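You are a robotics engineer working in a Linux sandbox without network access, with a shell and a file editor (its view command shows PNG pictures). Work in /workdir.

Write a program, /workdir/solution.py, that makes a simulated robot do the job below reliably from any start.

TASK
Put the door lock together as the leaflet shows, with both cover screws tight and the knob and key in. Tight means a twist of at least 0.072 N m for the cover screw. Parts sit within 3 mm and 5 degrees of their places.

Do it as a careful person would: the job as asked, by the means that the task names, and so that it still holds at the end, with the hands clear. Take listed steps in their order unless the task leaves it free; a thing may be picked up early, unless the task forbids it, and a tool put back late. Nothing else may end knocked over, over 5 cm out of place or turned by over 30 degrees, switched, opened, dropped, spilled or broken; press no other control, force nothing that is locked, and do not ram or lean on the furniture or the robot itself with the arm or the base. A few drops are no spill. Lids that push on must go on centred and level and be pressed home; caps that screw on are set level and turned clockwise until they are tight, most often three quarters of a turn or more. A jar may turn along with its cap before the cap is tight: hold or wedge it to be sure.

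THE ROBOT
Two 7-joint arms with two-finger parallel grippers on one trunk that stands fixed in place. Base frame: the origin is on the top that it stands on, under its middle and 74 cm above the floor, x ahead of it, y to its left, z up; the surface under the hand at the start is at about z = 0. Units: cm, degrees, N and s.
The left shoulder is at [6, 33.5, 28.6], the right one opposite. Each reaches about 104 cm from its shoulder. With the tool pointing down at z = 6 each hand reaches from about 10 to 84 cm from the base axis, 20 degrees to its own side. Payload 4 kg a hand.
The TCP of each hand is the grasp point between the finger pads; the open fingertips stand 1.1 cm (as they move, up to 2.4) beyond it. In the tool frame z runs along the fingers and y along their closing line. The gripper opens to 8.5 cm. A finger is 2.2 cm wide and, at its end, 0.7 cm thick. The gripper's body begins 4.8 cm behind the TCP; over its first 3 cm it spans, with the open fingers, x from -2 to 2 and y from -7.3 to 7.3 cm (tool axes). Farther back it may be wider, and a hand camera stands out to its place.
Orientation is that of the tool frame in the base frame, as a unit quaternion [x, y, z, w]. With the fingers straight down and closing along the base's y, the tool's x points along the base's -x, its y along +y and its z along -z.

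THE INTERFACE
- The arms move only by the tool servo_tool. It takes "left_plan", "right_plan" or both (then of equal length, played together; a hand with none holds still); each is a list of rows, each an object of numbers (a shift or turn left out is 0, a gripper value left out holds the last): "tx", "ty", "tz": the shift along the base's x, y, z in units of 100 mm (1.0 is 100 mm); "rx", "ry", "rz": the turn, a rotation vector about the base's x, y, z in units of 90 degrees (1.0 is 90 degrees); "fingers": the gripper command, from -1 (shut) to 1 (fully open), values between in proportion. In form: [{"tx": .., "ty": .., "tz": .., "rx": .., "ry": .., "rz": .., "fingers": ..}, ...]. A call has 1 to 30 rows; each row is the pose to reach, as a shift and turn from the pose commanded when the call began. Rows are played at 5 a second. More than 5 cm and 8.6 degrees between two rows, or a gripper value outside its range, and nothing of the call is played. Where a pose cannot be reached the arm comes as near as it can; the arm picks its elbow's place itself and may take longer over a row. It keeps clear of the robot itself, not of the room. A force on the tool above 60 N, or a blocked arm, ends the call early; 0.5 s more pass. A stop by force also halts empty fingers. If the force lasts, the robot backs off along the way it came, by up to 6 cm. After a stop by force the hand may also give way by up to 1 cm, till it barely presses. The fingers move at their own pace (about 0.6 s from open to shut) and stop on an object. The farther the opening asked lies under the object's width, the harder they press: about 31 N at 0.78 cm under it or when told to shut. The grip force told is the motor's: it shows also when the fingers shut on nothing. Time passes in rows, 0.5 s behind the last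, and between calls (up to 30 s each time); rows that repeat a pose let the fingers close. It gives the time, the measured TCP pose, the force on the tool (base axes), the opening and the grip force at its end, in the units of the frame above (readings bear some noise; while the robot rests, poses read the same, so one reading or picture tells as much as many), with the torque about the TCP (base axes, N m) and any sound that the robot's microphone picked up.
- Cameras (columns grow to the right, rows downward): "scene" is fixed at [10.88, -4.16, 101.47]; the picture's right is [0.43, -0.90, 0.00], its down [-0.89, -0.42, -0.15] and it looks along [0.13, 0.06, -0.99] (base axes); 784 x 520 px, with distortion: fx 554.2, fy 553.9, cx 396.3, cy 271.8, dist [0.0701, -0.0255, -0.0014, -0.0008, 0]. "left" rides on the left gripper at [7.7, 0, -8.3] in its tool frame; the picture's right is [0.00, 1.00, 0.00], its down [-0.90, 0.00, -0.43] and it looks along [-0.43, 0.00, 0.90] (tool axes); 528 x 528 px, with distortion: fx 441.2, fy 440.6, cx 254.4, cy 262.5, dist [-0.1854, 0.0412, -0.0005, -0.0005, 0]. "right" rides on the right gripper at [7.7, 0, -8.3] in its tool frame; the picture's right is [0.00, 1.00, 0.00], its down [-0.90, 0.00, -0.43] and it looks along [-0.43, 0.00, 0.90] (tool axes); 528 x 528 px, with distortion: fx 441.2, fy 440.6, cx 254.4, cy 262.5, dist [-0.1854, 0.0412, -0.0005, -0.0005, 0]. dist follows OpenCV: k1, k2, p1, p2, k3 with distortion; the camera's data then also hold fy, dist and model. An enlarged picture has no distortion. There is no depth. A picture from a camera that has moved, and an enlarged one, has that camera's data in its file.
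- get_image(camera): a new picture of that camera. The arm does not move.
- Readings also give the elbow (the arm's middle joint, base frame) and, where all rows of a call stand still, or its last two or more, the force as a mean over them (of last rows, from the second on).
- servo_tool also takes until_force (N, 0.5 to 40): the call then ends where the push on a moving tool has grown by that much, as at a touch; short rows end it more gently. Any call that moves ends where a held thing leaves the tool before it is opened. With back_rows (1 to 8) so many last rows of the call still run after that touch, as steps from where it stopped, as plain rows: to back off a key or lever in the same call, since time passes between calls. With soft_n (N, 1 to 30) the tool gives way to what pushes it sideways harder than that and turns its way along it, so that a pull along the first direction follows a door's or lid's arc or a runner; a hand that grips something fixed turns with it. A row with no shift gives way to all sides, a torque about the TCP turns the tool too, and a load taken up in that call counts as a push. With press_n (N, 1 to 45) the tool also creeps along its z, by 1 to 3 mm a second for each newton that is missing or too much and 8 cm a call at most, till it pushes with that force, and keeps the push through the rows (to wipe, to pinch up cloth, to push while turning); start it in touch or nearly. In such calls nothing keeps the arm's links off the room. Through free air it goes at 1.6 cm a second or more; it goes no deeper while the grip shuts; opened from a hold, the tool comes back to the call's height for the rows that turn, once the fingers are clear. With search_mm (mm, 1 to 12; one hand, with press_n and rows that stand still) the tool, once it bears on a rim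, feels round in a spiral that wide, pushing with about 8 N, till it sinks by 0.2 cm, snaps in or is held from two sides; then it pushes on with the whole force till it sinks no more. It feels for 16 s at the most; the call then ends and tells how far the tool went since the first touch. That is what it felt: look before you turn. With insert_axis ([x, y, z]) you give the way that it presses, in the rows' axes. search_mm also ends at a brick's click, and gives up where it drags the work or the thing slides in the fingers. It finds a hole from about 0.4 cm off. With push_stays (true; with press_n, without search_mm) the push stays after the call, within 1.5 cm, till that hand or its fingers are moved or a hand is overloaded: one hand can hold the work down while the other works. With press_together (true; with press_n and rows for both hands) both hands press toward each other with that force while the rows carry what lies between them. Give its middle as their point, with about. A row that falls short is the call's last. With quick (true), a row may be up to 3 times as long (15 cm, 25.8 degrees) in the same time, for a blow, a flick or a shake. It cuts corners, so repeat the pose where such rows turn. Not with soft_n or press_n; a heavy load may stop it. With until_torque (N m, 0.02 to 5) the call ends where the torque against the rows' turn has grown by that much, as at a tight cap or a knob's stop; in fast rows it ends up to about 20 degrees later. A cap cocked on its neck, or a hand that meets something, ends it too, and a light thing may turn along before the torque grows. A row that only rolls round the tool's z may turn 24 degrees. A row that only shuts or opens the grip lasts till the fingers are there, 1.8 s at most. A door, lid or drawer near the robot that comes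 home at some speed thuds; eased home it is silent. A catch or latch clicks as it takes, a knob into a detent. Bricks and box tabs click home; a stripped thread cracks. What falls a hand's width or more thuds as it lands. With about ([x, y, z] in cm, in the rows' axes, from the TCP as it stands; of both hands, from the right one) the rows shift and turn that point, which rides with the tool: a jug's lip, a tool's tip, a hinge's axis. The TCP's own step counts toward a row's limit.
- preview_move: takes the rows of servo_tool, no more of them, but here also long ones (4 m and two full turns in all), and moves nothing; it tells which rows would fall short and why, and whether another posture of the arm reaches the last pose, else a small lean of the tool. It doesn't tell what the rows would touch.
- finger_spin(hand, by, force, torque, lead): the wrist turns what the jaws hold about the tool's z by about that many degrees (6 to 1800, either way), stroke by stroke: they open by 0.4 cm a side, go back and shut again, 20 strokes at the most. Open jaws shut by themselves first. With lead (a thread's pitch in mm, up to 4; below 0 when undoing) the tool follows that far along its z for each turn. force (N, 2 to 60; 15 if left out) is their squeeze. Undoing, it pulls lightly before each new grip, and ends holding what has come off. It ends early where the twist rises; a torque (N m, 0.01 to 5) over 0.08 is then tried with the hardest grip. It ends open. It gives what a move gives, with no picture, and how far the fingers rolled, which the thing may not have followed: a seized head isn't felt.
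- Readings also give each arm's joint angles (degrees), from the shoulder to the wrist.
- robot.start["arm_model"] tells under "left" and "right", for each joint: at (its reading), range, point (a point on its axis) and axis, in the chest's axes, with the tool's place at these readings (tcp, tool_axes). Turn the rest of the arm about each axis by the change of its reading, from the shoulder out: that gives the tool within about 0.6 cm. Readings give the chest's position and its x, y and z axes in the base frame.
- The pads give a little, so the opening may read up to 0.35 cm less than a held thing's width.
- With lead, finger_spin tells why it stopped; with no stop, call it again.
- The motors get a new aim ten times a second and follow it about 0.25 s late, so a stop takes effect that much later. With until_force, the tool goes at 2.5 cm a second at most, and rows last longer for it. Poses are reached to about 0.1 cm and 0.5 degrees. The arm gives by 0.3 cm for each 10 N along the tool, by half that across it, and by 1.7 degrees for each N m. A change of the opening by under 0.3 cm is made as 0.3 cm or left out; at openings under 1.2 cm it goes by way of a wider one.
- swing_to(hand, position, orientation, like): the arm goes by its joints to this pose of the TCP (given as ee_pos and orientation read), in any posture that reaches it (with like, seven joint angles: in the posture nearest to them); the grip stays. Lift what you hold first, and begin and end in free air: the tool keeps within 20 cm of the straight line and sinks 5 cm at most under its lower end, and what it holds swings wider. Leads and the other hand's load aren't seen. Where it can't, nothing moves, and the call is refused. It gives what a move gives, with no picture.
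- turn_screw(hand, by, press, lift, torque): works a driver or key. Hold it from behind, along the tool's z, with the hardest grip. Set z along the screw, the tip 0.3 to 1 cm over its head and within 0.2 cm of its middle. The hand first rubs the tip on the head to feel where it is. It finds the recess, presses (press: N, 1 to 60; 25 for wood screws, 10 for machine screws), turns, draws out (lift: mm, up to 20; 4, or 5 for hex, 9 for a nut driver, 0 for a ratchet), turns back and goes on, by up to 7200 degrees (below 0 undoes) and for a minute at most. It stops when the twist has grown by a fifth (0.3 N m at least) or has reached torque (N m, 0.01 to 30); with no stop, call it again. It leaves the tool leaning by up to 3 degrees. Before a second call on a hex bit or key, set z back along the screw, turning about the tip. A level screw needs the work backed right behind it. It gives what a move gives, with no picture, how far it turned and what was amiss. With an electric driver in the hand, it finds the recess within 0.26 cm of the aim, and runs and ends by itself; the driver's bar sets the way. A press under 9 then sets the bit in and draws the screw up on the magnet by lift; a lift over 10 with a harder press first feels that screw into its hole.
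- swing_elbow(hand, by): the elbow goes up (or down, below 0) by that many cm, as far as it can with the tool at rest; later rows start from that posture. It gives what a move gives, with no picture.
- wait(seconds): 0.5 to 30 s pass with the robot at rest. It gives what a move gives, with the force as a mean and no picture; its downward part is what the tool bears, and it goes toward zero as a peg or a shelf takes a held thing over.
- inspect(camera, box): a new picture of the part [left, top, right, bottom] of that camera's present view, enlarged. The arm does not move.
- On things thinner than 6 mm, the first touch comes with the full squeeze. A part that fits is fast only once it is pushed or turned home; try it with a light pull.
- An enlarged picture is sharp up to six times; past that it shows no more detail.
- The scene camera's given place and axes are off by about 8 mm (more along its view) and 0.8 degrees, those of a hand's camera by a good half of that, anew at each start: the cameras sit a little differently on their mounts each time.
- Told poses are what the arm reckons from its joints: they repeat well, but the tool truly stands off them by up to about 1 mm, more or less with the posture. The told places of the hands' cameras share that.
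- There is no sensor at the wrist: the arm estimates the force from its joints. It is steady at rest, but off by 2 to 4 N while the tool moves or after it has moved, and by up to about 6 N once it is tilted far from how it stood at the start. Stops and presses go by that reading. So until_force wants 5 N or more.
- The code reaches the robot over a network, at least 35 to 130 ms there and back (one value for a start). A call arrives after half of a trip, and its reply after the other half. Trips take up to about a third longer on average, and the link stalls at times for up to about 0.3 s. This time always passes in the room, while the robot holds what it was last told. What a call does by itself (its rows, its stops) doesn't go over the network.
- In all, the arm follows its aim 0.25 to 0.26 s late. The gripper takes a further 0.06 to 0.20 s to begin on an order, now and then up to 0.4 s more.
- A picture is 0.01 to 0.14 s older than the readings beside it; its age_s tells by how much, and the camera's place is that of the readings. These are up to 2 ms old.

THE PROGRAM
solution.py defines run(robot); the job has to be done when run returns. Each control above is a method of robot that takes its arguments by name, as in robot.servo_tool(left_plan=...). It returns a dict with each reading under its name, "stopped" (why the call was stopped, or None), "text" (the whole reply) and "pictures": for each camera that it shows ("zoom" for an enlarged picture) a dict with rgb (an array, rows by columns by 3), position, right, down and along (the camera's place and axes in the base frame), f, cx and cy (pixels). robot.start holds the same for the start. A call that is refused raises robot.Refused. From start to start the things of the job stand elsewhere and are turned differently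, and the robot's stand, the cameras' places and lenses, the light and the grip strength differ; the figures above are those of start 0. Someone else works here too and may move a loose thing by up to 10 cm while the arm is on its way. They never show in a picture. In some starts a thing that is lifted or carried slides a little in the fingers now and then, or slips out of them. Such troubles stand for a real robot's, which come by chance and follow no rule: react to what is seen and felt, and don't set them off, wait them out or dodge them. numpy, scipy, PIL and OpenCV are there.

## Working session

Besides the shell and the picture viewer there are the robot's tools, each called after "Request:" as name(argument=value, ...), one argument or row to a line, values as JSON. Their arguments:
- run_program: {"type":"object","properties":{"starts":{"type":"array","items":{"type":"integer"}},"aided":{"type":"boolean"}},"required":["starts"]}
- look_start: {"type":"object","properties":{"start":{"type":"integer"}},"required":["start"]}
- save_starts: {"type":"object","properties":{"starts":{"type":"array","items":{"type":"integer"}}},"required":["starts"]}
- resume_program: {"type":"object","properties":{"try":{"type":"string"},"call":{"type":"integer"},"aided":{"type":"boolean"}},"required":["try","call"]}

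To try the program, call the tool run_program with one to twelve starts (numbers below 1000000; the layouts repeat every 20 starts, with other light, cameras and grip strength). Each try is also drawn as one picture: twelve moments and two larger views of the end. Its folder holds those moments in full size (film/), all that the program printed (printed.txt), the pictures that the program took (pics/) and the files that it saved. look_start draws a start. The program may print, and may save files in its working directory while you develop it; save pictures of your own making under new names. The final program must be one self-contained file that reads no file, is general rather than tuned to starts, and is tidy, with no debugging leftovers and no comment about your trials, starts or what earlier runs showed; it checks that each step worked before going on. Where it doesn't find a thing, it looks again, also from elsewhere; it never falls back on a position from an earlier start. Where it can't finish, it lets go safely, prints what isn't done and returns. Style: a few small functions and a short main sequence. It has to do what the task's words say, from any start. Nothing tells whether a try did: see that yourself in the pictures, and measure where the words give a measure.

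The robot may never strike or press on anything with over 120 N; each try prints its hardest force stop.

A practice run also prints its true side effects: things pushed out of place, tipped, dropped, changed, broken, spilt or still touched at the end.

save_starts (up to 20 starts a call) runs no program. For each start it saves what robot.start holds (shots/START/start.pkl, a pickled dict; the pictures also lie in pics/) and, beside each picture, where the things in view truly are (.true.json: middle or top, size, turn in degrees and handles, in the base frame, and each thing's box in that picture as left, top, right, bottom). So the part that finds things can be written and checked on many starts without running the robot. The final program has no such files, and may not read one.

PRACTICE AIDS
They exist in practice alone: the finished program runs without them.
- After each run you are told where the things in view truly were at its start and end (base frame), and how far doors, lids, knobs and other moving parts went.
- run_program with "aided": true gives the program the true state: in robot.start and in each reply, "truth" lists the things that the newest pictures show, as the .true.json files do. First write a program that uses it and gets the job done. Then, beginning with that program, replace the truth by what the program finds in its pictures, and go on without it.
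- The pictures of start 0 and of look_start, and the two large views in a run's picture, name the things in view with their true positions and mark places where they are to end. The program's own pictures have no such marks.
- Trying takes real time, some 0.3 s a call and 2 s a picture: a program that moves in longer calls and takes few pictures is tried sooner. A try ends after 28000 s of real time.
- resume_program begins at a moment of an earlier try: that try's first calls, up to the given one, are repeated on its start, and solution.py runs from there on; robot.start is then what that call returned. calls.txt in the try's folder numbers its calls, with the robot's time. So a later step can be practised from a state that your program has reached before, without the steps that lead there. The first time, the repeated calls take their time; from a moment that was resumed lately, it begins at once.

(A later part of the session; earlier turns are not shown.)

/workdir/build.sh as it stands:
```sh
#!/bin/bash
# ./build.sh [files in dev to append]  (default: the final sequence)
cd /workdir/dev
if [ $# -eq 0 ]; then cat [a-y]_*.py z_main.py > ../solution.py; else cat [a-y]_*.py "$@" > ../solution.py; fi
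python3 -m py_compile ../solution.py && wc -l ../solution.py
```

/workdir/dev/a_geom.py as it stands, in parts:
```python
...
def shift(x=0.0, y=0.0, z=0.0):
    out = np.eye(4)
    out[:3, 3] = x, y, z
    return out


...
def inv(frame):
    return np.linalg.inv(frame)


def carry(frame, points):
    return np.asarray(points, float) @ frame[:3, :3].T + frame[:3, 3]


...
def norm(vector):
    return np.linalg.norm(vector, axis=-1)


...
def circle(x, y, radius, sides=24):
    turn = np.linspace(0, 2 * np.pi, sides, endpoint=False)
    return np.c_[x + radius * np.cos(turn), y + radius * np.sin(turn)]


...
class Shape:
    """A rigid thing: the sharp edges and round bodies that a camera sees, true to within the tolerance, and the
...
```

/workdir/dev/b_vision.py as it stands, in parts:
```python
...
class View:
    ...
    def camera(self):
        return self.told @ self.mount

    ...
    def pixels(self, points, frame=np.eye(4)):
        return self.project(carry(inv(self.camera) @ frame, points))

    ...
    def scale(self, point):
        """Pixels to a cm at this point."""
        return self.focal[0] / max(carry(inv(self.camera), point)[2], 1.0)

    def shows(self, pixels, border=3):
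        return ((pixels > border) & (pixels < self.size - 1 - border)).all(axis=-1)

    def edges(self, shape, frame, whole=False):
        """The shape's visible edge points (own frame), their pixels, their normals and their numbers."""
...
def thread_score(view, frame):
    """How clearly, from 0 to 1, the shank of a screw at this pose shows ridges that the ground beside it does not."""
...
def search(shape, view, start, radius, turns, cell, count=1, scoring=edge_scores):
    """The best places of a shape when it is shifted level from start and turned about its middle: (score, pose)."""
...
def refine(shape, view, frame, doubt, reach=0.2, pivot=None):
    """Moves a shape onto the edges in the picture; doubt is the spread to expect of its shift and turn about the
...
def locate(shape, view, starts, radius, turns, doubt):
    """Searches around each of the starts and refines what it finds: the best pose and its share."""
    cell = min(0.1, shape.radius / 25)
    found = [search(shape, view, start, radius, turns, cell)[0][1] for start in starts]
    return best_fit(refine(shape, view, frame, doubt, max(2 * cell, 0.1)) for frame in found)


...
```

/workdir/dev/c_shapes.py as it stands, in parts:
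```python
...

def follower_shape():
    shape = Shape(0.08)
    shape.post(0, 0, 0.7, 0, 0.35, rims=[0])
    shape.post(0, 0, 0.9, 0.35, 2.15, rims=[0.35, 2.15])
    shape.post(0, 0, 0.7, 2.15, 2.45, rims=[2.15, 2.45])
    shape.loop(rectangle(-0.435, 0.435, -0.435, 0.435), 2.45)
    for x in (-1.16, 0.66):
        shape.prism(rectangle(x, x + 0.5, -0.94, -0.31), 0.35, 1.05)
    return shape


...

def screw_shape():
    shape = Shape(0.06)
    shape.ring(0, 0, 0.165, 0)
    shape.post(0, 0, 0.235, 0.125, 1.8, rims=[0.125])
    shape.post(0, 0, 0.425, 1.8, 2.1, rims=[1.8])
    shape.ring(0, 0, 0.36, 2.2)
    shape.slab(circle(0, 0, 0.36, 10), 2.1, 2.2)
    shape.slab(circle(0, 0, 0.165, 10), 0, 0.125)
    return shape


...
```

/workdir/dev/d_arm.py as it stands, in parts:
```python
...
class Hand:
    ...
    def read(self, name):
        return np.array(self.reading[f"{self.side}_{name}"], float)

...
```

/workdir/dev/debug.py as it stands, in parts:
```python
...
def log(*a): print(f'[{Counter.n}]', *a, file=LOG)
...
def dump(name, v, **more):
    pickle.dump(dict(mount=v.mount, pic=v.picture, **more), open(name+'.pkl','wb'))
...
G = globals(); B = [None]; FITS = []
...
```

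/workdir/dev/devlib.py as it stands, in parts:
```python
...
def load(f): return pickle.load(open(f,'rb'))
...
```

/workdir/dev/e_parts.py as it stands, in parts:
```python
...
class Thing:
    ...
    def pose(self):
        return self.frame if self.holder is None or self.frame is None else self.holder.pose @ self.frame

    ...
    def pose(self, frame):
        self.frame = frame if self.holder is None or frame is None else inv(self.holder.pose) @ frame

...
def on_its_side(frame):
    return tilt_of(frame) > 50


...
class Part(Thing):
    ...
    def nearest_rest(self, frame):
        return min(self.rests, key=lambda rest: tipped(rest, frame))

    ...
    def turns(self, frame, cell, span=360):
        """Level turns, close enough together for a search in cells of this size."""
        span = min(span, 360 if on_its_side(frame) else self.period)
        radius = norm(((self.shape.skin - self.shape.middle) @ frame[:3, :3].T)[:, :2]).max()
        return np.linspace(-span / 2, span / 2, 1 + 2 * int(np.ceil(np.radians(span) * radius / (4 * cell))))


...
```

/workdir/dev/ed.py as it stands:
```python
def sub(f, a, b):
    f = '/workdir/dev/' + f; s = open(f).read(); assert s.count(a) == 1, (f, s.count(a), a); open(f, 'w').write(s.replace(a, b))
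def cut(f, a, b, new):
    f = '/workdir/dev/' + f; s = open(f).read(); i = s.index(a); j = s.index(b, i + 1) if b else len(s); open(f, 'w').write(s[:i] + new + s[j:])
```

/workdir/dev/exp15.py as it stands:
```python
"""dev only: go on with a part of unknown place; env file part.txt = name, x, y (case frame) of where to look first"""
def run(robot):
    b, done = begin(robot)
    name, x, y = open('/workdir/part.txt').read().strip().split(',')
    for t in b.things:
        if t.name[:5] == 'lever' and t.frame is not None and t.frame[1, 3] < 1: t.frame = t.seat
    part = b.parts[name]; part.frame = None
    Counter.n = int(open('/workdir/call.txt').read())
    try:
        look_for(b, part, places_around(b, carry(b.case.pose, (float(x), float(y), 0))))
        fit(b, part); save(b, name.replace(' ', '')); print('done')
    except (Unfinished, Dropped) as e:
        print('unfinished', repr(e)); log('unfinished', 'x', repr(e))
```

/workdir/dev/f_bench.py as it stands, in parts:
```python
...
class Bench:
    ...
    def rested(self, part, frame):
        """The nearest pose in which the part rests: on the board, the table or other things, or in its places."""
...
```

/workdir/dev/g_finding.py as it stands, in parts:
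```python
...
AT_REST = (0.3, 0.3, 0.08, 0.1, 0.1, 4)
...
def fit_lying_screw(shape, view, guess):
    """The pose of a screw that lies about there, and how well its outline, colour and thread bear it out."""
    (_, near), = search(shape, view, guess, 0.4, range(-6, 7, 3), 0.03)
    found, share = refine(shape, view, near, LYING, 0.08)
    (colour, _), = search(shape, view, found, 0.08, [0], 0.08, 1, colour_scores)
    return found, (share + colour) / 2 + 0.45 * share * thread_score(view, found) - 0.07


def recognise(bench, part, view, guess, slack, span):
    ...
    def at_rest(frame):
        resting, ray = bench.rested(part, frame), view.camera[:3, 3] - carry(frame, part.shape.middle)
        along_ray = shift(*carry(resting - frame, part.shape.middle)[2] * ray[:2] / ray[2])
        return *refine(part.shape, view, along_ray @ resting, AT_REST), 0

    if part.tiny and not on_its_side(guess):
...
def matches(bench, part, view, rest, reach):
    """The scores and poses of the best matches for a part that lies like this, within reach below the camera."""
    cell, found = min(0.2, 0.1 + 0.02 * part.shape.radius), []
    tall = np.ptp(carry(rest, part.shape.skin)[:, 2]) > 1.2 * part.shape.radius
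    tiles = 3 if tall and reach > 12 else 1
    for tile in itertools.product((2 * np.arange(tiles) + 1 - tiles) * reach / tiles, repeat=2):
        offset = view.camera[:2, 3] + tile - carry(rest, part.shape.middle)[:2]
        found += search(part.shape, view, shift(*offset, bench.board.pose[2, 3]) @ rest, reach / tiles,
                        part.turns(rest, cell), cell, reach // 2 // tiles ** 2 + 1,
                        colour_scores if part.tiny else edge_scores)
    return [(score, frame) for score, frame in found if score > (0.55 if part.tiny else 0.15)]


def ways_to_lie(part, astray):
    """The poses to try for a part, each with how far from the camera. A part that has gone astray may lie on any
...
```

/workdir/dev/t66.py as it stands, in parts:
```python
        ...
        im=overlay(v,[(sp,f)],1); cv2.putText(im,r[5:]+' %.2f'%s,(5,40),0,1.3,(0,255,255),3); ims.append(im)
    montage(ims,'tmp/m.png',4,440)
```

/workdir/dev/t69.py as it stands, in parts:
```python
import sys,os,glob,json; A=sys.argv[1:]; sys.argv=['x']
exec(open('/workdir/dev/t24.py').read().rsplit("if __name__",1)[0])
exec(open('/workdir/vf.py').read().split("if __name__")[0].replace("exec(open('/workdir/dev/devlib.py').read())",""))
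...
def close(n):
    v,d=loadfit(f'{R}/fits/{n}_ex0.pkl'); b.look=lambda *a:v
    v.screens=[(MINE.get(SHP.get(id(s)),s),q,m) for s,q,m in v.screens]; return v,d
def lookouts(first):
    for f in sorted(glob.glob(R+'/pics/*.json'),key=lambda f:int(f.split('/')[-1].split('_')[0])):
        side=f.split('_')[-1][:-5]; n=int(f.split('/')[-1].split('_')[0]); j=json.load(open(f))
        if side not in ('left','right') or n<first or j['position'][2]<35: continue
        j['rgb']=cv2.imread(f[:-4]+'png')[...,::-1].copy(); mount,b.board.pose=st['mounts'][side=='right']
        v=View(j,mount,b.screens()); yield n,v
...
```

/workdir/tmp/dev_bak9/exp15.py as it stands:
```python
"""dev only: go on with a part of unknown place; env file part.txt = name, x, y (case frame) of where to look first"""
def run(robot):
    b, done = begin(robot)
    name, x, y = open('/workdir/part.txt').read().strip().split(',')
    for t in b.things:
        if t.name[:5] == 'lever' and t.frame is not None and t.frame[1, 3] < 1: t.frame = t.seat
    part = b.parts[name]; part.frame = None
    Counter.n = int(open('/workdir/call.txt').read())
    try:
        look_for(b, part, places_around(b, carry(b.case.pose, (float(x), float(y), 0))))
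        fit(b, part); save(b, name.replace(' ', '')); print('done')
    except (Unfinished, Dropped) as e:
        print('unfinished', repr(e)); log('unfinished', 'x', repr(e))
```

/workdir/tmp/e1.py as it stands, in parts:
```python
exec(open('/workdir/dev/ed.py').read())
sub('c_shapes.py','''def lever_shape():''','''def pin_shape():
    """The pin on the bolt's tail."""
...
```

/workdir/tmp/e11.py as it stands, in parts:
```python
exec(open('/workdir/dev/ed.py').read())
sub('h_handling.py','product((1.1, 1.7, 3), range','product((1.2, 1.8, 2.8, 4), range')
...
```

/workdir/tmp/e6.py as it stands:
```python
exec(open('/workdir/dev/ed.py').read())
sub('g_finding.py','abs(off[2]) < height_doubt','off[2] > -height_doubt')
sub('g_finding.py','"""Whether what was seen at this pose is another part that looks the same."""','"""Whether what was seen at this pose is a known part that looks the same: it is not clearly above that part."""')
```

```bash
cd /workdir; grep -v " reg\|measure" runs/054_start64/log.txt | cut -c1-150 | head -40
```

```text
[175] examine dead bolt r 0.24 (38: 0.33) 0.25 -6.25 2.93 2.29 | 127.2 0.1 -127.2 NO
[176] examine dead bolt r 0.36 (68: 0.42) 0.15 -6.07 -1.95 2.29 | 0.1 -90.0 0.1 NO
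[177] examine dead bolt r 0.22 (38: 0.47) 0.23 -7.71 -2.21 2.29 | -0.1 90.0 0.1 NO
[178] examine dead bolt r 0.20 (38: 0.73) 0.11 -7.64 2.79 2.29 | 125.1 -4.7 125.1 NO
[179] examine dead bolt r 0.40 (68: 0.59) 0.40 -19.80 9.18 8.20 | -27.7 111.7 -111.7 NO
[180] examine dead bolt r 0.25 (8: 0.32) 0.23 -28.40 9.27 0.29 | -67.6 -70.4 -67.6 NO
[181] examine dead bolt r 0.39 (68: 0.65) 0.17 -6.91 -2.15 2.68 | -0.2 180.0 0.0 NO
[182] examine dead bolt r 0.25 (8: 0.25) 0.11 -14.41 -12.09 9.20 | -65.9 74.3 -74.3 NO
[186] examine dead bolt r 0.15 (8: 0.19) 0.16 -38.71 -0.10 0.29 | -0.1 90.0 0.1 NO
[187] examine dead bolt r 0.39 (68: 0.53) 0.21 -5.88 2.84 2.29 | 127.2 0.1 -127.2 NO
[188] examine dead bolt r 0.46 (68: 0.63) 0.25 -5.87 -2.09 2.29 | 0.1 -90.0 0.1 NO
[189] examine dead bolt r 0.40 (68: 0.67) 0.14 -7.19 2.71 2.29 | 125.1 -4.7 125.1 NO
[190] examine dead bolt r 0.47 (68: 0.66) 0.20 -7.18 -2.10 2.29 | -3.5 89.9 3.5 NO
[191] examine dead bolt r 0.48 (68: 0.78) 0.48 -7.35 -2.09 2.29 | -0.1 90.0 0.1 NO
[192] examine dead bolt r 0.51 (140: 0.62) 0.15 -6.39 3.10 3.59 | -127.2 -0.1 -127.2 NO
[193] examine dead bolt r 0.15 (38: 0.45) 0.15 -38.71 1.74 0.29 | -0.1 90.0 0.1 NO
[201] examine dead bolt l 0.82 (76: 0.90) 0.42 -19.05 8.95 -1.14 | 0.0 0.0 118.8 0.90
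[205] examine dead bolt l 0.89 (4: 0.89) 0.77 -19.09 8.89 -1.13 | 0.0 -0.0 119.0 0.87
[205] PLAN dead bolt -19.09 8.89 -1.13 | 0.0 -0.0 119.0 -> [-3.1 11.1] right hold 3 [209.1 -35.    2.6   4.8]
[213] examine dead bolt r 0.87 (4: 0.87) 0.82 -19.08 8.80 -1.02 | -0.0 -0.0 119.0 0.81
[215] examine dead bolt r 0.88 (4: 0.88) 0.87 -19.08 8.79 -0.96 | -0.0 -0.0 118.9 0.87
[217]   STOP servo_tool stopped in row 12 (right hand): the force on the tool changed by as much as was asked; the
[217] creep 2.85 False left [0.04 0.04 0.21] F [ 0.1  0.3 -0.6]
[218] shut 2.0 33.9
[218] pick True w [8.51, 2.0]
[222]   STOP servo_tool stopped in row 8 (right hand): the force on the tool changed by as much as was asked; the 
[222] creep 1.76 False left [0.02 0.06 0.36] F [-1.5 -2.1  0.8]
[224] PLAN dead bolt -3.08 11.15 0.00 | 0.0 0.0 45.2 -> [-2.4  0. ] left hold 0 [135.1 -10.    4.2   1.1]
[232] examine dead bolt l 0.92 (4: 0.92) 0.53 -2.89 11.03 -0.14 | -0.0 -0.0 45.3 0.88
[234] examine dead bolt l 0.88 (4: 0.89) 0.88 -2.88 11.02 -0.06 | -0.0 -0.0 45.1 0.89
[236] creep 1.54 True left [ 0.06  0.04 -0.05] F [1.  0.8 0.9]
[237] shut 2.59 33.4
[237] pick True w [2.59, 3.64]
[246] creep 2.82 True left [-0.05  0.01  0.08] F [0.3 1.3 1.4]
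[252] examine dead bolt l 0.76 (4: 0.87) 0.87 -2.44 0.00 0.33 | -0.0 0.0 0.3 0.81
[252] ===== deadbolt t 560.0
```

```bash
cd /workdir; cat dev/b_vision.py
```

```text
# ---------------------------------------------------------------- seeing

def in_sight(points, eye, screens, shape):
    """The numbers of those points (base frame) of a shape that no other of the screens hides from the eye."""
    keep = np.arange(len(points))
    for screen, place, margin in screens:
        if screen is not shape:
            keep = keep[~screen.hides(carry(inv(place), points[keep]), carry(inv(place), eye), margin)]
    return keep


class View:
    """One picture, with its camera and the things known to stand in the way."""

    def __init__(self, picture, mount=np.eye(4), screens=()):
        self.picture, self.mount, self.screens = picture, mount, list(screens)
        self.told = np.eye(4)
        self.told[:3] = np.c_[picture["right"], picture["down"], picture["along"], picture["position"]]
        self.focal = np.array([picture["f"], picture.get("fy", picture["f"])])
        self.centre = np.array([picture["cx"], picture["cy"]])
        self.lens = picture.get("dist")
        self.rgb = picture["rgb"]
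        self.size = np.array(self.rgb.shape[1::-1])
        smooth = cv2.GaussianBlur(self.rgb.astype(np.float32), (0, 0), 0.9)
        self.slopes = [cv2.Sobel(smooth, cv2.CV_32F, *d, ksize=3, scale=1 / 8) for d in ((1, 0), (0, 1))]
        self.noise = float(np.median(norm(self.slopes[0])))
        self.by_direction = None

    @property
    def camera(self):
        return self.told @ self.mount

    def turned_by(self, frame):
        """The same picture in a world that is moved by this frame."""
        other = copy.copy(self)
        other.told = frame @ self.told
        other.screens = [(shape, frame @ place, margin) for shape, place, margin in self.screens]
        return other

    def ignore_known_edges(self):
        """Wipes the edges of the things that are known to be there from what later searches go by."""
        unknown = np.ones(self.rgb.shape[:2], np.uint8)
        for shape, place, _ in self.screens:
            radius = round(0.16 * self.scale(place[:3, 3]))
            for pixel in self.edges(shape, place)[1].round().astype(int).tolist():
                cv2.circle(unknown, pixel, radius, 0, -1)
        self.by_direction = [strength * unknown for strength in self.direction_maps()]

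    def pixels(self, points, frame=np.eye(4)):
        return self.project(carry(inv(self.camera) @ frame, points))

    def project(self, points):
        flat = points[..., :2] / np.maximum(points[..., 2:], 0.1)
        if self.lens is not None:
            k1, k2, p1, p2, _ = self.lens
            x, y = flat[..., 0], flat[..., 1]
            r2 = np.minimum(x * x + y * y, 1.2)
            grow = 1 + k1 * r2 + k2 * r2 * r2
            flat = np.stack([x * grow + 2 * p1 * x * y + p2 * (r2 + 2 * x * x),
                             y * grow + 2 * p2 * x * y + p1 * (r2 + 2 * y * y)], axis=-1)
        return flat * self.focal + self.centre

    def scale(self, point):
        """Pixels to a cm at this point."""
        return self.focal[0] / max(carry(inv(self.camera), point)[2], 1.0)

    def shows(self, pixels, border=3):
        return ((pixels > border) & (pixels < self.size - 1 - border)).all(axis=-1)

    def edges(self, shape, frame, whole=False):
        """The shape's visible edge points (own frame), their pixels, their normals and their numbers."""
        eye = carry(inv(frame), self.camera[:3, 3])
        points, tangents = shape.all_edges(eye)
        at = self.pixels(points, frame)
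        along = self.pixels(points + 0.01 * tangents, frame) - at
        keep = np.flatnonzero((whole | self.shows(at)) & (norm(along) > 0.003 * self.scale(frame[:3, 3])))
        keep = keep[~shape.hides(points[keep], eye)]
        if not whole:
            keep = keep[in_sight(carry(frame, points[keep]), self.camera[:3, 3], self.screens, shape)]
        along = along[keep] / norm(along[keep])[:, None]
        return points[keep], at[keep], np.c_[-along[:, 1], along[:, 0]], keep

    def strength(self, slope):
        slope = np.maximum(slope - 1.5 * self.noise, 0)
        return slope / (slope + 4.0)

    def nearest_edges(self, at, normals, reach):
        """For each pixel the offset along its normal to the best edge within reach, and that edge's strength."""
        if not len(at):
            return np.zeros(0), np.zeros(0)
        offsets = np.arange(-np.ceil(reach) - 1, np.ceil(reach) + 1.1, 0.5)
        grid = (at[:, None] + offsets[:, None] * normals[:, None]).astype(np.float32)
        gx, gy = (cv2.remap(g, grid, None, cv2.INTER_CUBIC) for g in self.slopes)
        nx, ny = normals[:, 0, None, None], normals[:, 1, None, None]
        across, along = norm(gx * nx + gy * ny), norm(gy * nx - gx * ny)
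        left, middle, right = across[:, :-2], across[:, 1:-1], across[:, 2:]
        worth = self.strength(middle - 1.5 * along[:, 1:-1]) * (middle >= left) * (middle > right)
        best = (worth * np.exp(-1.5 * (offsets[1:-1] / reach) ** 2)).argmax(axis=1)
        left, middle, right, worth = (a[np.arange(len(at)), best] for a in (left, middle, right, worth))
        fine = np.clip(0.25 * (right - left) / np.maximum(2 * middle - left - right, 1e-6), -0.25, 0.25)
        return offsets[1 + best] + fine, worth

    def direction_maps(self):
        """Edge strength in each of twelve directions."""
        if self.by_direction is None:
            gx, gy = self.slopes
            xx, xy, yy = (gx * gx).sum(2), (gx * gy).sum(2), (gy * gy).sum(2)
            double = np.arctan2(2 * xy, xx - yy)
            strength = self.strength(np.sqrt(np.hypot(xx - yy, 2 * xy)))
            self.by_direction = [strength * np.exp(4 * (np.cos(double - k * np.pi / 6) - 1)).astype(np.float32)
                                 for k in range(12)]
        return self.by_direction


def balance(normals):
    """Weights for edge points that keep the most common direction from outvoting the others."""
    double = (normals @ (1, 1j)) ** 2
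    weights = np.exp(3 * np.outer(double, double[::len(double) // 60 + 1].conj()).real).sum(axis=1) ** -0.6
    return weights / weights.sum()


def level_grid(middle, cells, cell):
    steps = cell * np.arange(-cells, cells + 1)
    return np.stack(np.broadcast_arrays(middle[0] + steps[:, None], middle[1] + steps, middle[2]), axis=-1)


def edge_scores(shape, view, frames, cells, cell):
    """How well the picture's edges fit the shape at each of the frames, for each level shift."""
    middle, eye = carry(frames[0], shape.middle), view.camera[:3, 3]
    outlines = [view.edges(shape, frame, whole=cells * cell > 3) for frame in frames]
    scores = np.zeros((len(frames), 2 * cells + 1, 2 * cells + 1), np.float32)
    if min(len(points) for points, *_ in outlines) < 8:
        return scores
    middle[2], patterns = np.median(carry(frames[0], outlines[0][0])[:, 2]), []
    for frame, (points, _, normals, _) in zip(frames, outlines):
        some = np.linspace(0, len(points) - 1, min(len(points), 120)).astype(int)
        rays = carry(frame, points[some]) - eye
        flat = np.clip((eye - middle + rays * (middle[2] - eye[2]) / np.minimum(rays[:, 2:], -0.1))[:, :2], -20, 20)
        patterns.append(((flat / cell).round().astype(int), normals[some]))
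    rim = max(np.abs(spots).max() for spots, _ in patterns)
    grid = view.pixels(level_grid(middle, cells + rim, cell)).astype(np.float32)
    spread = np.ones((2 * round(0.6 * cell * view.scale(middle)) + 1,) * 2, np.uint8)
    maps = np.array([cv2.remap(cv2.dilate(m, spread), grid, None, cv2.INTER_LINEAR) for m in view.direction_maps()])
    maps -= 0.8 * maps.mean(axis=0)
    for score, (spots, normals) in zip(scores, patterns):
        ways = (heading(normals.T) / 15).round().astype(int) % 12
        for (i, j), way, weight in zip(spots + rim, ways, np.float32(balance(normals))):
            score += weight * maps[way, i:i + len(score), j:j + len(score)]
    return scores


def colour_scores(shape, view, frames, cells, cell):
    """How well a small steel shape stands out from the ground at each of the frames, for each level shift."""
    middle, eye, rim = carry(frames[0], shape.middle), view.camera[:3, 3], int((shape.radius + 0.6) / cell)
    pixels, patch = view.pixels(level_grid(middle, cells + rim, cell)), level_grid(middle, rim, cell)
    sharp = cv2.blur(view.rgb, (max(1, round(cell * view.scale(middle))) | 1,) * 2)
    rgb = cv2.remap(sharp, pixels.astype(np.float32), None, cv2.INTER_LINEAR, borderMode=cv2.BORDER_REPLICATE)
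    light = rgb.mean(axis=2, keepdims=True) + 15
    tint = np.float32(np.dstack([rgb / light * 100, 16 * np.log(light)]))
    grounds = [median_filter(tint, round(6 / cell), mode="nearest", axes=axis) for axis in (0, 1)]
    odd, grey = norm(tint - grounds).min(axis=0) ** 2, np.clip((60 - tint[..., 0] + tint[..., 2]) / 25, 0, 1)
    odd, scores = grey * odd / (odd + 30), []
    for frame in frames:
        inside, close, around = (shape.hides(carry(inv(frame), patch.reshape(-1, 3)), carry(inv(frame), eye), margin)
                                 .reshape(patch.shape[:2]) for margin in (-0.03, 0.1, 0.5))
        ring = around & ~close
        scores.append(cv2.filter2D(odd, -1, np.float32(inside / inside.sum() - 1.3 * ring / ring.sum())))
    return (np.array(scores) * view.shows(pixels))[:, rim:-rim, rim:-rim]


def thread_score(view, frame):
    """How clearly, from 0 to 1, the shank of a screw at this pose shows ridges that the ground beside it does not."""
    facing = frame @ pose(yaw=heading(carry(inv(frame), view.camera[:3, 3])))
    strips = [[(0.2, middle + y, z) for y in (-0.07, -0.035, 0, 0.035, 0.07) for middle in (0, -0.4, 0.4)]
              for z in np.arange(0.25, 1.55, 0.0125)]
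    rgb = cv2.remap(view.rgb, np.float32(view.pixels(np.array(strips), facing)), None, cv2.INTER_LINEAR)
    light = np.log(rgb.reshape(-1, 5, 3, 3).mean(axis=(1, 3)) + 15)
    shank, *beside = np.median(abs(light[6:] - 2 * light[3:-3] + light[:-6]), axis=0)
    return np.clip(50 * (shank - sum(beside)), 0, 1)


def search(shape, view, start, radius, turns, cell, count=1, scoring=edge_scores):
    """The best places of a shape when it is shifted level from start and turned about its middle: (score, pose)."""
    middle, cells = carry(start, shape.middle), int(np.ceil(radius / cell))
    frames = [pose(middle, turn) @ shift(*-middle) @ start for turn in turns]
    scores, found, gap = scoring(shape, view, frames, cells, cell), [], round(1 / cell)
    for _ in range(count):
        k, i, j = np.unravel_index(scores.argmax(), scores.shape)
        found.append((scores[k, i, j], shift(cell * (i - cells), cell * (j - cells)) @ frames[k]))
        scores[:, max(0, i - gap):i + gap + 1, max(0, j - gap):j + gap + 1] = -1
    return found


def refine(shape, view, frame, doubt, reach=0.2, pivot=None):
    """Moves a shape onto the edges in the picture; doubt is the spread to expect of its shift and turn about the
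    pivot. Returns the pose and the share of the visible edges that it meets."""
    pivot = shift(*carry(frame, shape.middle)) if pivot is None else pivot
    from_pivot, values, doubt = inv(pivot) @ frame, np.zeros(6), np.array(doubt, float)
    scale = view.scale(pivot[:3, 3])
    for span in np.maximum(np.geomspace(reach, 0.75 * shape.tolerance, 9) * scale, 1.5):
        frame, *nudged = (pivot @ motion(values + nudge) @ from_pivot for nudge in 1e-3 * np.eye(7, 6, -1))
        points, at, normals, _ = view.edges(shape, frame)
        if len(points) < 12:
            return frame, 0.0
        offsets, worth = view.nearest_edges(at, normals, span)
        rates = 1e3 * np.array([((view.pixels(points, other) - at) * normals).sum(axis=1) for other in nudged])
        weights = balance(normals)
        pull = rates * 60 * weights * worth / (1 + (offsets / (0.35 * span)) ** 2) ** 2 / (0.33 * span) ** 2
        values += np.linalg.solve(pull @ rates.T + np.diag(doubt ** -2), pull @ offsets - values / doubt ** 2)
    met = (worth > 0.2) & (np.abs(offsets) < max(shape.tolerance * scale, 1.0))
    shown = min(1, len(points) / max(25, 0.12 * len(shape.lines)))
    return pivot @ motion(values) @ from_pivot, shown * weights[met].sum()


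def best_fit(fits):
    return max(fits, key=lambda fit: fit[1])


def locate(shape, view, starts, radius, turns, doubt):
    """Searches around each of the starts and refines what it finds: the best pose and its share."""
    cell = min(0.1, shape.radius / 25)
    found = [search(shape, view, start, radius, turns, cell)[0][1] for start in starts]
    return best_fit(refine(shape, view, frame, doubt, max(2 * cell, 0.1)) for frame in found)


def locate_face_on(shape, view, frame, radius, turns, doubt):
    """Like locate, but searches across the line of sight and turns about it; the doubt is in the camera's axes."""
    upright = pose(roll=180) @ inv(view.camera)
    view = view.turned_by(upright)
    starts = [search(shape, view, upright @ frame, radius, [turn], 0.025)[0][1] for turn in turns]
    found, share = best_fit(refine(shape, view, start, doubt, 0.05) for start in starts)
    return inv(upright) @ found, share


def rock(shape, view, fit, doubt):
    """Tries to better a poor fit with the shape tipped each way, and nearer to or farther from the camera."""
    for size in (1.0, 0.5):
        frame, share = fit
        if not 0.25 < share < 0.75:
            break
        middle = carry(frame, shape.middle)
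        ray = (middle - view.camera[:3, 3]) / norm(middle - view.camera[:3, 3])
        starts = [shift(*(middle + size * depth * ray)) @ motion([0, 0, 0, *(size * tip @ frame[:3, :2].T)])
                  @ shift(*-middle) @ frame
                  for depth, tip in itertools.product((-0.8, 0, 0.8), 12 * np.r_[np.eye(2), -np.eye(2), [(0, 0)]])]
        fit = best_fit([fit, locate(shape, view, starts, 0.8, [0], doubt)])
    return fit
```

```bash
cd /workdir; ./build.sh >/dev/null; python3 dev/t69.py 2>&1 | cut -c1-150; python3 - <<'EOF'
import glob,json
for f in sorted(glob.glob('/workdir/runs/052_start62/pics/*.json'),key=lambda f:int(f.split('/')[-1].split('_')[0])):
    j=json.load(open(f))
    if 'zoom' not in f and 'scene' not in f and j['position'][2]>38: print(f.split('/')[-1][:-5],[round(x,1) for x in j['position']],end='; ')
EOF
```

```text
[44.93328281  9.12876499  1.95698026]
0 0.5; 0 0.66; 0 0.5; 180 0.33; 180 0.46; 180 0.47; 
381 [178. 315.] 10.7 124 top 0.52 8th 0.49 [(99, 0.24)] [39]
392 [ 85. 264.] 10.7 130 top 0.49 8th 0.35 [] []
408 [418. 159.] 10.7 116 top 0.40 8th 0.37 [(70, 0.25)] [32]
419 [369. 152.] 10.8 115 top 0.40 8th 0.37 [(81, 0.25)] [32]
435 [133.  28.] 10.7 121 top 0.36 8th 0.34 [(32, 0.31)] [18]
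450 [376.  88.] 10.8 116 top 0.39 8th 0.36 [(64, 0.27)] [23]
489 [244. 150.] 10.7 134 top 0.45 8th 0.37 [(99, 0.22)] []
500 [ 40. 153.] 10.7 131 top 0.37 8th 0.35 [(66, 0.25)] [26]
562 [127. 276.] 10.7 122 top 0.52 8th 0.37 [] []
000_left [36.0, 32.2, 42.6]; 000_right [29.6, -5.3, 42.5]; 009_left [32.8, 8.0, 43.0]; 052_left [33.6, 8.2, 42.6]; 118_left [36.5, 7.7, 42.6]; 138_left [38.3, 10.2, 42.6]; 256_left [44.1, 6.7, 42.6]; 293_left [37.1, 14.3, 42.6]; 329_left [30.7, 18.7, 42.6]; 381_left [38.4, 4.0, 42.6]; 392_left [29.4, 9.2, 42.6]; 408_right [29.2, -1.4, 43.0]; 419_right [34.2, -1.5, 42.9]; 435_left [33.5, 33.0, 42.6]; 450_right [33.3, -8.1, 42.9]; 462_right [44.1, -20.1, 43.0]; 473_right [33.1, -33.0, 43.0]; 489_left [44.5, 20.1, 42.6]; 500_left [24.5, 19.9, 42.6]; 515_right [24.2, -20.1, 42.9]; 531_left [44.5, 44.1, 42.6]; 546_right [44.2, -44.0, 43.0]; 562_left [33.5, 8.1, 42.6]; 
```

```bash
cd /workdir; cat > tmp/q.py <<'EOF'
import sys; sys.argv=['x']
exec(open('/workdir/dev/t69.py').read().rsplit("if __name__",1)[0])
v,d=close(412); G=max(d['fits'],key=lambda f:f[3])[2]; M=carry(G,p.shape.middle)
F=b.rested(p,G@inv(p.nearest_rest(G))@p.rests[2]); F,s=locate(p.shape,v,[F],0.4,range(-9,10,3),AT_REST)
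pickle.dump(F,open('tmp/fol.pkl','wb'))
def crop(v,r=2.5):
    c=v.pixels(M); k=500/(2*r*v.scale(M)); A=np.array([[k,0,250-k*c[0]],[0,k,250-k*c[1]]])
    im=cv2.warpAffine(v.rgb,A,(500,500),flags=cv2.INTER_CUBIC)[...,::-1].copy(); raw=im.copy()
    for q in v.edges(p.shape,F)[1]: cv2.circle(im,(A@[*q,1]).round().astype(int).tolist(),1,(0,255,0),-1)
    return np.vstack([raw,im])
L=dict(lookouts(360))
cv2.imwrite('tmp/m.png',cv2.resize(np.hstack([crop(v),crop(L[381]),crop(L[489]),crop(L[419])]),None,fx=.75,fy=.75))
for n in (381,489,419,562): print(n,round(refine(p.shape,L[n],F,AT_REST)[1],2),search(p.shape,L[n],F,1,[-6,0,6],0.13)[0][0])
EOF
python3 tmp/q.py
```

```text
381 0.12 0.19558941
489 0.15 0.19997379
419 0.44 0.16737643
562 0.28 0.18567258
```

View /workdir/tmp/m.png

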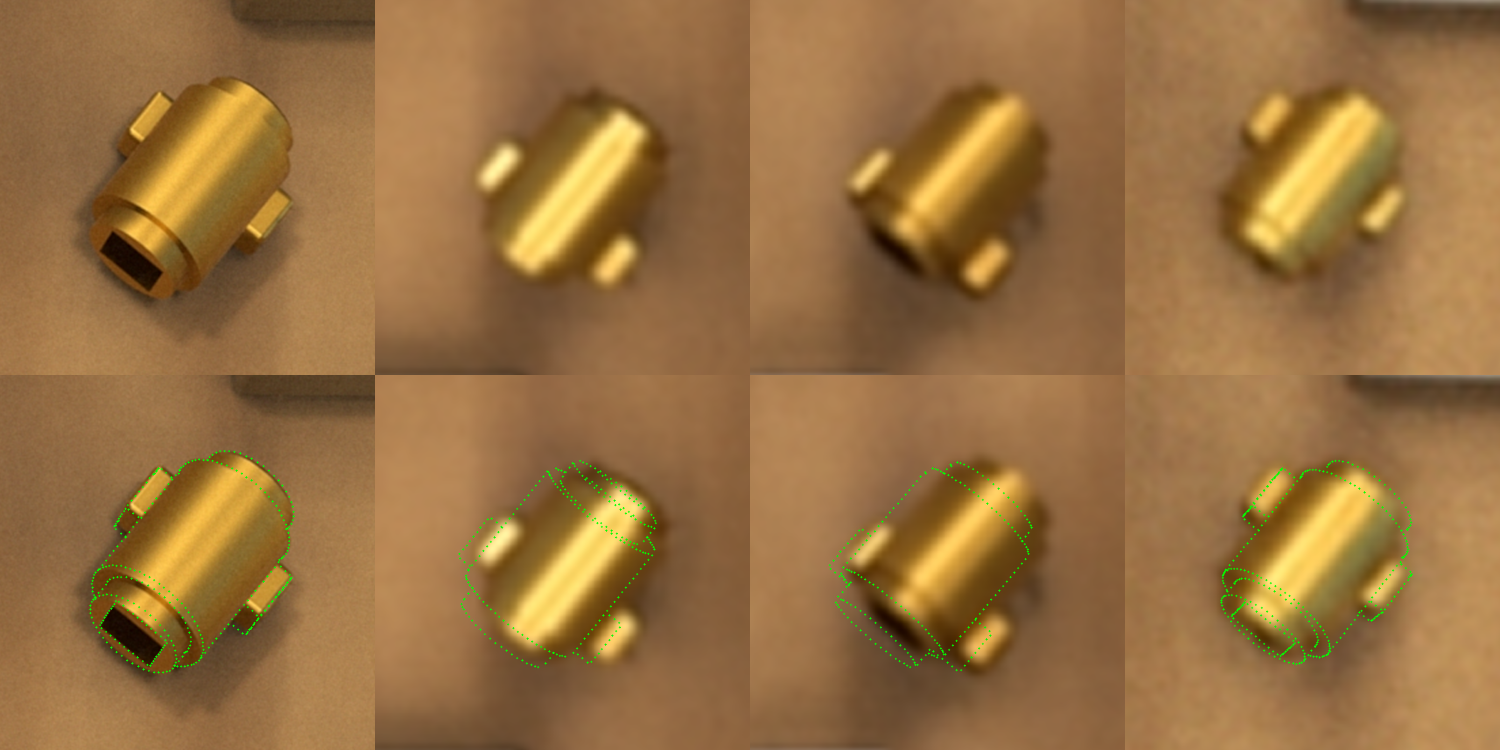

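```bash
cd /workdir; sed -n '/^class Shape/,/def line/p' dev/a_geom.py; grep -l "DROPPED follower" runs/*/log.txt; grep "examine follower" runs/*/log.txt | awk '$NF!="NO"' | python3 -c "
import sys,re,numpy as np
from scipy.spatial.transform import Rotation as R
for l in sys.stdin:
    m=re.search(r'\| (\S+) (\S+) (\S+)',l)
    try: z=R.from_rotvec([float(x) for x in m.groups()],degrees=True).as_matrix()[2,2]
    except Exception: continue
    if z<0.8: print(l.strip().replace('/log.txt:','').replace('runs/','').replace('examine follower','')[:130])
" | head -30
```

```text
class Shape:
    """A rigid thing: the sharp edges and round bodies that a camera sees, true to within the tolerance, and the
    convex solids that it fills."""

    def __init__(self, spacing, tolerance=0.04):
        self.spacing, self.tolerance = spacing, tolerance
        self.lines, self.tubes = np.zeros((0, 6)), np.zeros((0, 7))
        self.balls, self.solids, self.skin = [], [], np.zeros((0, 3))

    @property
    def middle(self):
        return (self.skin.min(axis=0) + self.skin.max(axis=0)) / 2

    @property
    def radius(self):
        return norm(self.skin - self.middle).max()

    def count(self, length):
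        return max(1, round(length / self.spacing))

    def along(self, start, end):
        """Rows of a point and the direction, spread evenly from start to end."""
        start, way = np.array(start, float), np.subtract(end, start)
        n = self.count(norm(way))
        return np.c_[start + np.outer((np.arange(n) + 0.5) / n, way), np.tile(way / norm(way), (n, 1))]

    def line(self, start, end):
runs/038_start10/log.txt
runs/038_start16/log.txt
runs/043_start13/log.txt
runs/048_start47/log.txt
runs/050_start70/log.txt
runs/052_start62/log.txt
052_start62[228]  l 0.53 (8: 0.62) 0.44 -1.93 3.95 2.55 | -79.8 -55.8 -52.1 0.62
052_start62[239]  l 0.62 (8: 0.62) 0.43 -2.12 4.17 2.21 | -81.4 -60.6 -54.0 0.62
```

```bash
cd /workdir; cat > tmp/e.py <<'EOF'
exec(open('/workdir/dev/ed.py').read())
sub('a_geom.py','''    convex solids that it fills."""

    def __init__(self, spacing, tolerance=0.04):
        self.spacing, self.tolerance = spacing, tolerance
''','''    convex solids that it fills. metal is "steel" or "brass" if its colour is needed to find it."""

    def __init__(self, spacing, tolerance=0.04, metal=None):
        self.spacing, self.tolerance, self.metal = spacing, tolerance, metal
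''')
sub('c_shapes.py','''def follower_shape():
    shape = Shape(0.08)''','''def follower_shape():
    shape = Shape(0.08, metal="brass")''')
sub('c_shapes.py','''def screw_shape():
    shape = Shape(0.06)''','''def screw_shape():
    shape = Shape(0.06, metal="steel")''')
sub('b_vision.py','''a small steel shape stands''','''a small metal shape stands''')
sub('b_vision.py','''    odd, grey = norm(tint - grounds).min(axis=0) ** 2, np.clip((60 - tint[..., 0] + tint[..., 2]) / 25, 0, 1)
    odd, scores = grey * odd / (odd + 30), []
''','''    if shape.metal == "brass":
        odd = np.clip((np.array([tint, *(tint - grounds)]) @ (0, 1, -1, 0)).T - (35, 5, 5), 0, 15).min(axis=2).T / 15
    else:
        odd = norm(tint - grounds).min(axis=0) ** 2
        odd = np.clip((60 - tint[..., 0] + tint[..., 2]) / 25, 0, 1) * odd / (odd + 30)
    scores = []
''')
EOF
python3 tmp/e.py; ./build.sh; cat > dev/t72.py <<'EOF'
import sys; sys.argv=['x']
exec(open('/workdir/dev/t69.py').read().rsplit("if __name__",1)[0])
F=pickle.load(open('tmp/fol.pkl','rb')); M=carry(F,p.shape.middle)
for n,v in lookouts(360):
    rest=p.rests[2]; cell=0.15
    offset = v.camera[:2, 3] - carry(rest, p.shape.middle)[:2]; t=time.time()
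    C=search(p.shape,v,shift(*offset,1)@rest,24,p.turns(rest,cell),cell,6,colour_scores)
    print(n,v.shows(v.pixels(M)),' '.join('%.2f%s(%d,%d)'%(s,'*'*int(norm(carry(G,p.shape.middle)-M)<1.5),*carry(G,p.shape.middle)[:2]) for s,G in C),round(time.time()-t,1))
for n in (228,239,412):
    v,d=close(n); G=max(d['fits'],key=lambda f:f[3])[2]; print(n,search(p.shape,v,G,0.08,[0],0.08,1,colour_scores)[0][0])
print(search(p.shape,v,F,0.08,[0],0.08,1,colour_scores)[0][0])
EOF
python3 dev/t72.py
```

```text
1968 ../solution.py
381 True 0.81*(44,9) 0.70(60,0) 0.64(47,23) 0.58(58,-18) 0.41(30,6) 0.31(47,22) 0.7
392 True 0.86*(44,9) 0.29*(44,10) 0.28(46,24) 0.22*(44,7) 0.21*(45,9) 0.21(46,25) 0.7
408 True 0.79*(44,9) 0.50(30,-24) 0.34(48,22) 0.32(30,-23) 0.31*(44,10) 0.30(31,6) 0.6
419 True 0.79*(44,9) 0.62(30,-24) 0.39(31,0) 0.32*(45,10) 0.27(56,-10) 0.26(31,-1) 0.6
435 True 0.74*(44,9) 0.71(47,23) 0.36(18,56) 0.31(47,24) 0.25(48,23) 0.23*(44,10) 0.6
450 True 0.76*(44,9) 0.65(30,-24) 0.32(30,-22) 0.30(56,-9) 0.29*(45,10) 0.28(30,-25) 0.6
462 False 0.77(32,-35) 0.76(60,2) 0.67(58,-15) 0.58(23,-36) 0.51(29,-23) 0.42(23,-37) 0.6
473 False 0.68(32,-36) 0.53(24,-36) 0.53(30,-23) 0.37(24,-35) 0.36(24,-37) 0.25(32,-35) 0.6
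489 True 0.89*(44,9) 0.82(59,-3) 0.79(47,23) 0.55(31,1) 0.34(47,22) 0.33(66,15) 0.6
500 True 0.66*(44,9) 0.64(47,23) 0.31(47,24) 0.31*(44,10) 0.25(31,7) 0.19(31,-1) 0.6
515 False 0.46(24,-36) 0.27(24,-37) 0.26(24,-35) 0.20(31,-1) 0.20(32,-1) 0.18(30,-24) 0.6
531 False 0.60(47,23) 0.37(47,24) 0.26(47,21) 0.20(23,56) 0.15(23,55) 0.13(47,25) 0.7
546 False 0.54(32,-36) 0.51(23,-35) 0.41(30,-23) 0.35(23,-34) 0.33(23,-37) 0.33(31,-36) 0.7
562 True 0.86*(44,9) 0.63(47,23) 0.27*(45,10) 0.27(48,22) 0.27(56,-10) 0.24(49,-6) 0.7
228 0.12564534022366797
239 0.00924974191134816
412 0.8350425782665153
0.8484577770078701
```

```bash
cd /workdir; cat > tmp/e.py <<'EOF'
exec(open('/workdir/dev/ed.py').read())
sub('b_vision.py','''        odd = np.clip((np.array([tint, *(tint - grounds)]) @ (0, 1, -1, 0)).T - (35, 5, 5), 0, 15).min(axis=2).T / 15
''','''        yellow, yellower = tint @ (0, 1, -1, 0), ((tint - grounds) @ (0, 1, -1, 0)).min(axis=0)
        odd = np.clip(np.minimum(yellow - 35, yellower - 5) / 15, 0, 1)
''')
sub('b_vision.py','''def refine(shape''','''def colour_score(shape, view, frame):
    return search(shape, view, frame, 0.08, [0], 0.08, 1, colour_scores)[0][0]


def refine(shape''')
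sub('g_finding.py','''    (colour, _), = search(shape, view, found, 0.08, [0], 0.08, 1, colour_scores)
    return found, (share + colour) / 2 + 0.45 * share * thread_score(view, found) - 0.07
''','''    return found, (share + colour_score(shape, view, found)) / 2 + 0.45 * share * thread_score(view, found) - 0.07
''')
sub('g_finding.py','''        return *refine(part.shape, view, along_ray @ resting, AT_REST), 0
''','''        found, share = refine(part.shape, view, along_ray @ resting, AT_REST)
        if part.shape.metal and on_its_side(found):
            share += 0.25 * (colour_score(part.shape, view, found) - 0.35)
        return found, share, 0
''')
sub('g_finding.py','''    tiles = 3 if tall and reach > 12 else 1
    for tile in itertools.product((2 * np.arange(tiles) + 1 - tiles) * reach / tiles, repeat=2):
        offset = view.camera[:2, 3] + tile - carry(rest, part.shape.middle)[:2]
        found += search(part.shape, view, shift(*offset, bench.board.pose[2, 3]) @ rest, reach / tiles,
                        part.turns(rest, cell), cell, reach // 2 // tiles ** 2 + 1,
                        colour_scores if part.tiny else edge_scores)
    return [(score, frame) for score, frame in found if score > (0.55 if part.tiny else 0.15)]
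''','''    tiles = 3 if tall and reach > 12 else 1
    cues = [(colour_scores, 0.55)] * bool(part.shape.metal and on_its_side(rest)) + [(edge_scores, 0.15)]
    for tile in itertools.product((2 * np.arange(tiles) + 1 - tiles) * reach / tiles, repeat=2):
        offset = view.camera[:2, 3] + tile - carry(rest, part.shape.middle)[:2]
        for scoring, least in cues[:1 if part.tiny else 2]:
            fits = search(part.shape, view, shift(*offset, bench.board.pose[2, 3]) @ rest, reach / tiles,
                          part.turns(rest, cell), cell, reach // 2 // tiles ** 2 + 1, scoring)
            found += [(score, frame) for score, frame in fits if score > least]
    return found
''')
EOF
python3 tmp/e.py; ./build.sh; python3 dev/t69.py | cut -c1-100; grep -n "" runs/052_start62/log.txt | sed -n '/DROPPED follower/,+60p' | grep -v " NO$\| reg\|STOP" | cut -c1-140 | head -30
```

```text
1977 ../solution.py
[44.93328281  9.12876499  1.95698026]
0 0.5; 0 0.66; 0 0.5; 180 0.33; 180 0.46; 180 0.47; 
381 [178. 315.] 10.7 151 top 0.82 8th 0.78 [(0, 0.82)] [0]
392 [ 85. 264.] 10.7 136 top 0.88 8th 0.40 [(0, 0.88)] [0]
408 [418. 159.] 10.7 131 top 0.82 8th 0.67 [(0, 0.82)] [0]
419 [369. 152.] 10.8 130 top 0.82 8th 0.67 [(0, 0.82)] [0]
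435 [133.  28.] 10.7 133 top 0.88 8th 0.79 [(1, 0.87)] [0]
450 [376.  88.] 10.8 128 top 0.78 8th 0.67 [(0, 0.78)] [0]
489 [244. 150.] 10.7 153 top 0.88 8th 0.83 [(0, 0.88)] [0]
500 [ 40. 153.] 10.7 143 top 0.75 8th 0.68 [(8, 0.68)] [3]
562 [127. 276.] 10.7 134 top 0.85 8th 0.73 [(0, 0.85)] [0]
100:[214] DROPPED follower 9.67 8.33 3.98 | 0.6 -0.1 -7.0 w 0.0 None
107:[228] examine follower l 0.53 (8: 0.62) 0.44 -1.93 3.95 2.55 | -79.8 -55.8 -52.1 0.62
112:[239] examine follower l 0.62 (8: 0.62) 0.43 -2.12 4.17 2.21 | -81.4 -60.6 -54.0 0.62
113:[239] PLAN follower -2.12 4.17 2.21 | -81.4 -60.6 -54.0 -> NONE
114:[239] PLAN knob 2.77 15.69 -0.06 | 0.0 -0.0 12.5 -> [13.5 -4.5] right hold 0 [347.3 -10.    6.4   1. ]
116:[247] pick False w [8.52, 6.39]
118:[257] examine knob l 0.67 (7: 0.76) 0.69 3.87 13.54 0.50 | -45.9 91.8 141.1 0.76
120:[260] examine knob l 0.81 (7: 0.81) 0.76 3.77 13.49 0.45 | 32.5 -97.3 -141.1 0.76
121:[260] PLAN knob 3.77 13.49 0.45 | 32.5 -97.3 -141.1 -> [13.5 -4.5] right hold 1 [111.8  32.    6.4   2.1]
122:[268] examine knob r 0.80 (7: 0.83) 0.71 3.76 13.52 0.46 | -45.5 91.8 140.8 0.83
123:[270] examine knob r 0.82 (7: 0.82) 0.69 3.75 13.52 0.47 | -45.9 91.8 141.0 0.75
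124:[272] creep 4.09 True left [ 0.01 -0.02 -0.11] F [-1.2 -0.4 -0.7]
125:[273] shut 4.76 24.1
126:[273] pick True w [8.52, 4.76]
128:[276] measure 0.60 (5: 0.80) 0.73 hand -0.04 -0.13 -0.11 | 0.4 0.5 -0.2  off -13.48 18.62 3.64 | -1.0 1.1 179.5 w 4.76
130:[279] DROPPED knob -3.98 20.01 3.95 | -0.2 -0.1 -179.6 w 2.48 None
131:[290] examine knob l 0.76 (7: 0.76) 0.73 -1.00 16.67 0.46 | 51.8 58.2 -71.3 0.75
133:[293] examine knob l 0.86 (7: 0.86) 0.85 -1.06 16.57 0.41 | 70.6 14.6 -5.7 0.85
134:[293] PLAN knob -1.06 16.57 0.41 | 70.6 14.6 -5.7 -> [13.5 -4.5] right hold 1 [-81.7  39.    5.7   2.6]
135:[301] examine knob r 0.78 (7: 0.80) 0.76 -1.03 16.50 0.40 | 51.3 58.6 -70.5 0.80
136:[303] examine knob r 0.72 (7: 0.78) 0.75 -1.02 16.51 0.42 | 51.2 58.6 -70.4 0.78
137:[305] creep 4.30 True left [-0.06 -0.04 -0.06] F [ 0.5 -0.7  3. ]
138:[306] shut 4.67 23.9
139:[306] pick True w [8.52, 4.67]
141:[309] measure 0.75 (5: 0.87) 0.76 hand 0.00 0.09 -0.01 | 0.2 0.4 0.2  off -13.43 18.55 3.68 | 0.0 0.1 -30.1 w 4.67
143:[313] measure 0.67 (23: 0.74) 0.36 hand -0.09 0.00 -0.01 | -0.2 0.7 -0.5  off -0.10 0.02 4.98 | -0.0 0.7 -0.2 w 4.67
145:[315] measure 0.70 (5: 0.75) 0.74 hand -0.04 0.03 -0.01 | 0.0 0.2 -0.1  off -0.02 0.09 3.54 | 0.2 0.2 -0.3 w 4.67
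147:[317] creep 3.61 False left [-0.01  0.01  0.25] F [-0.5  0.9 -0.3]
148:[318] creep -0.30 True left [0.   0.01 0.02] F [-0.6 -0.6 -3.2]
150:[319] creep 0.62 False left [0.01 0.04 0.3 ] F [-1.9  0.5 -0.2]
```

```bash
cd /workdir; echo -n /workdir/runs/052_start62/state_lever3.pkl > resume.txt; echo "follower,9.6,8.3" > part.txt; echo 216 > call.txt; ./build.sh debug.py exp15.py
```

```text
2067 ../solution.py
```

Request:
resume_program(
  try="052_start62",
  call=216,
)

```text
start 62: the program ran to its end; ended at 469 s after 50 calls; force stops 0; side effects: none; picture: runs/055_start62/film.png
truly, at the start (base frame, cm): dead bolt middle [25.6, 14.7, 1.9], turned -130.0 degrees; lock lever middle [26.0, 31.2, 2.0], turned -90.0 degrees; lock lever middle [32.2, 31.2, 2.0], turned -90.0 degrees; lock lever middle [38.4, 31.2, 2.0], turned -90.0 degrees; latch follower middle [47.8, 29.4, 2.2], turned -110.0 degrees; spring latch middle [47.5, 18.5, 1.9], turned -90.0 degrees; lock cover middle [28.0, -21.0, 2.9], turned -90.0 degrees; door knob middle [36.8, 14.1, 4.8], turned 166.0 degrees; door key middle [47.7, 2.5, 4.8], turned -90.0 degrees; cover screw middle [51.2, -11.6, 1.3], turned 86.0 degrees; cover screw middle [47.9, -11.9, 1.3], turned -117.0 degrees; electric cross screwdriver middle [46.9, -26.5, 16.9], turned -90.0 degrees; way bar (green end pushed in: it drives in; red: o middle [46.4, -26.5, 11.8], slid to 0.5 (shut -0.5, open 0.5); lock case middle [34.0, -1.5, 2.5], turned -90.0 degrees; lock work board middle [36.5, -1.5, 2.3], turned -90.0 degrees; electric cross screwdriver shaft middle [47.0, -26.5, 6.5], turned to 0.0 degrees (shut 0.0, open 360.0)
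truly, at the end (base frame, cm): dead bolt middle [31.6, 2.7, 2.3], turned -90.0 degrees; lock lever middle [31.6, 0.2, 2.6], turned -90.0 degrees; lock lever middle [31.6, 0.1, 2.3], turned -90.0 degrees; lock lever middle [31.5, 0.1, 2.0], turned -90.0 degrees; latch follower middle [36.3, -4.2, 2.3], turned -93.0 degrees; spring latch middle [47.5, 18.5, 1.9], turned -90.0 degrees; lock cover middle [28.0, -21.0, 2.9], turned -90.0 degrees; door knob middle [36.5, 15.2, 2.6], turned -166.0 degrees; door key middle [47.7, 2.5, 4.8], turned -90.0 degrees; cover screw middle [51.2, -11.6, 1.3], turned 86.0 degrees; cover screw middle [47.9, -11.9, 1.3], turned -117.0 degrees; lock case middle [34.0, -1.5, 2.5], turned -90.0 degrees; lock work board middle [36.5, -1.5, 2.3], turned -90.0 degrees; way bar (green end pushed in: it drives in; red: o middle [46.4, -26.5, 11.8], slid to 0.5 (shut -0.5, open 0.5); electric cross screwdriver shaft middle [47.0, -26.5, 6.5], turned to -0.1 degrees (shut 0.0, open 360.0); tool block middle [47.0, -26.5, 4.5], turned -90.0 degrees
truly, parts that move: way bar (green end pushed in: it drives in; red: o slides from -5 (shut) to 5 (open) mm: 5 at the start, 5 to 5 on the way, 5 at the end; electric cross screwdriver shaft turns from 0 (shut) to 360 (open) degrees: 0 at the start, -0.1 to 0.2 on the way, -0.1 at the end
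done
```

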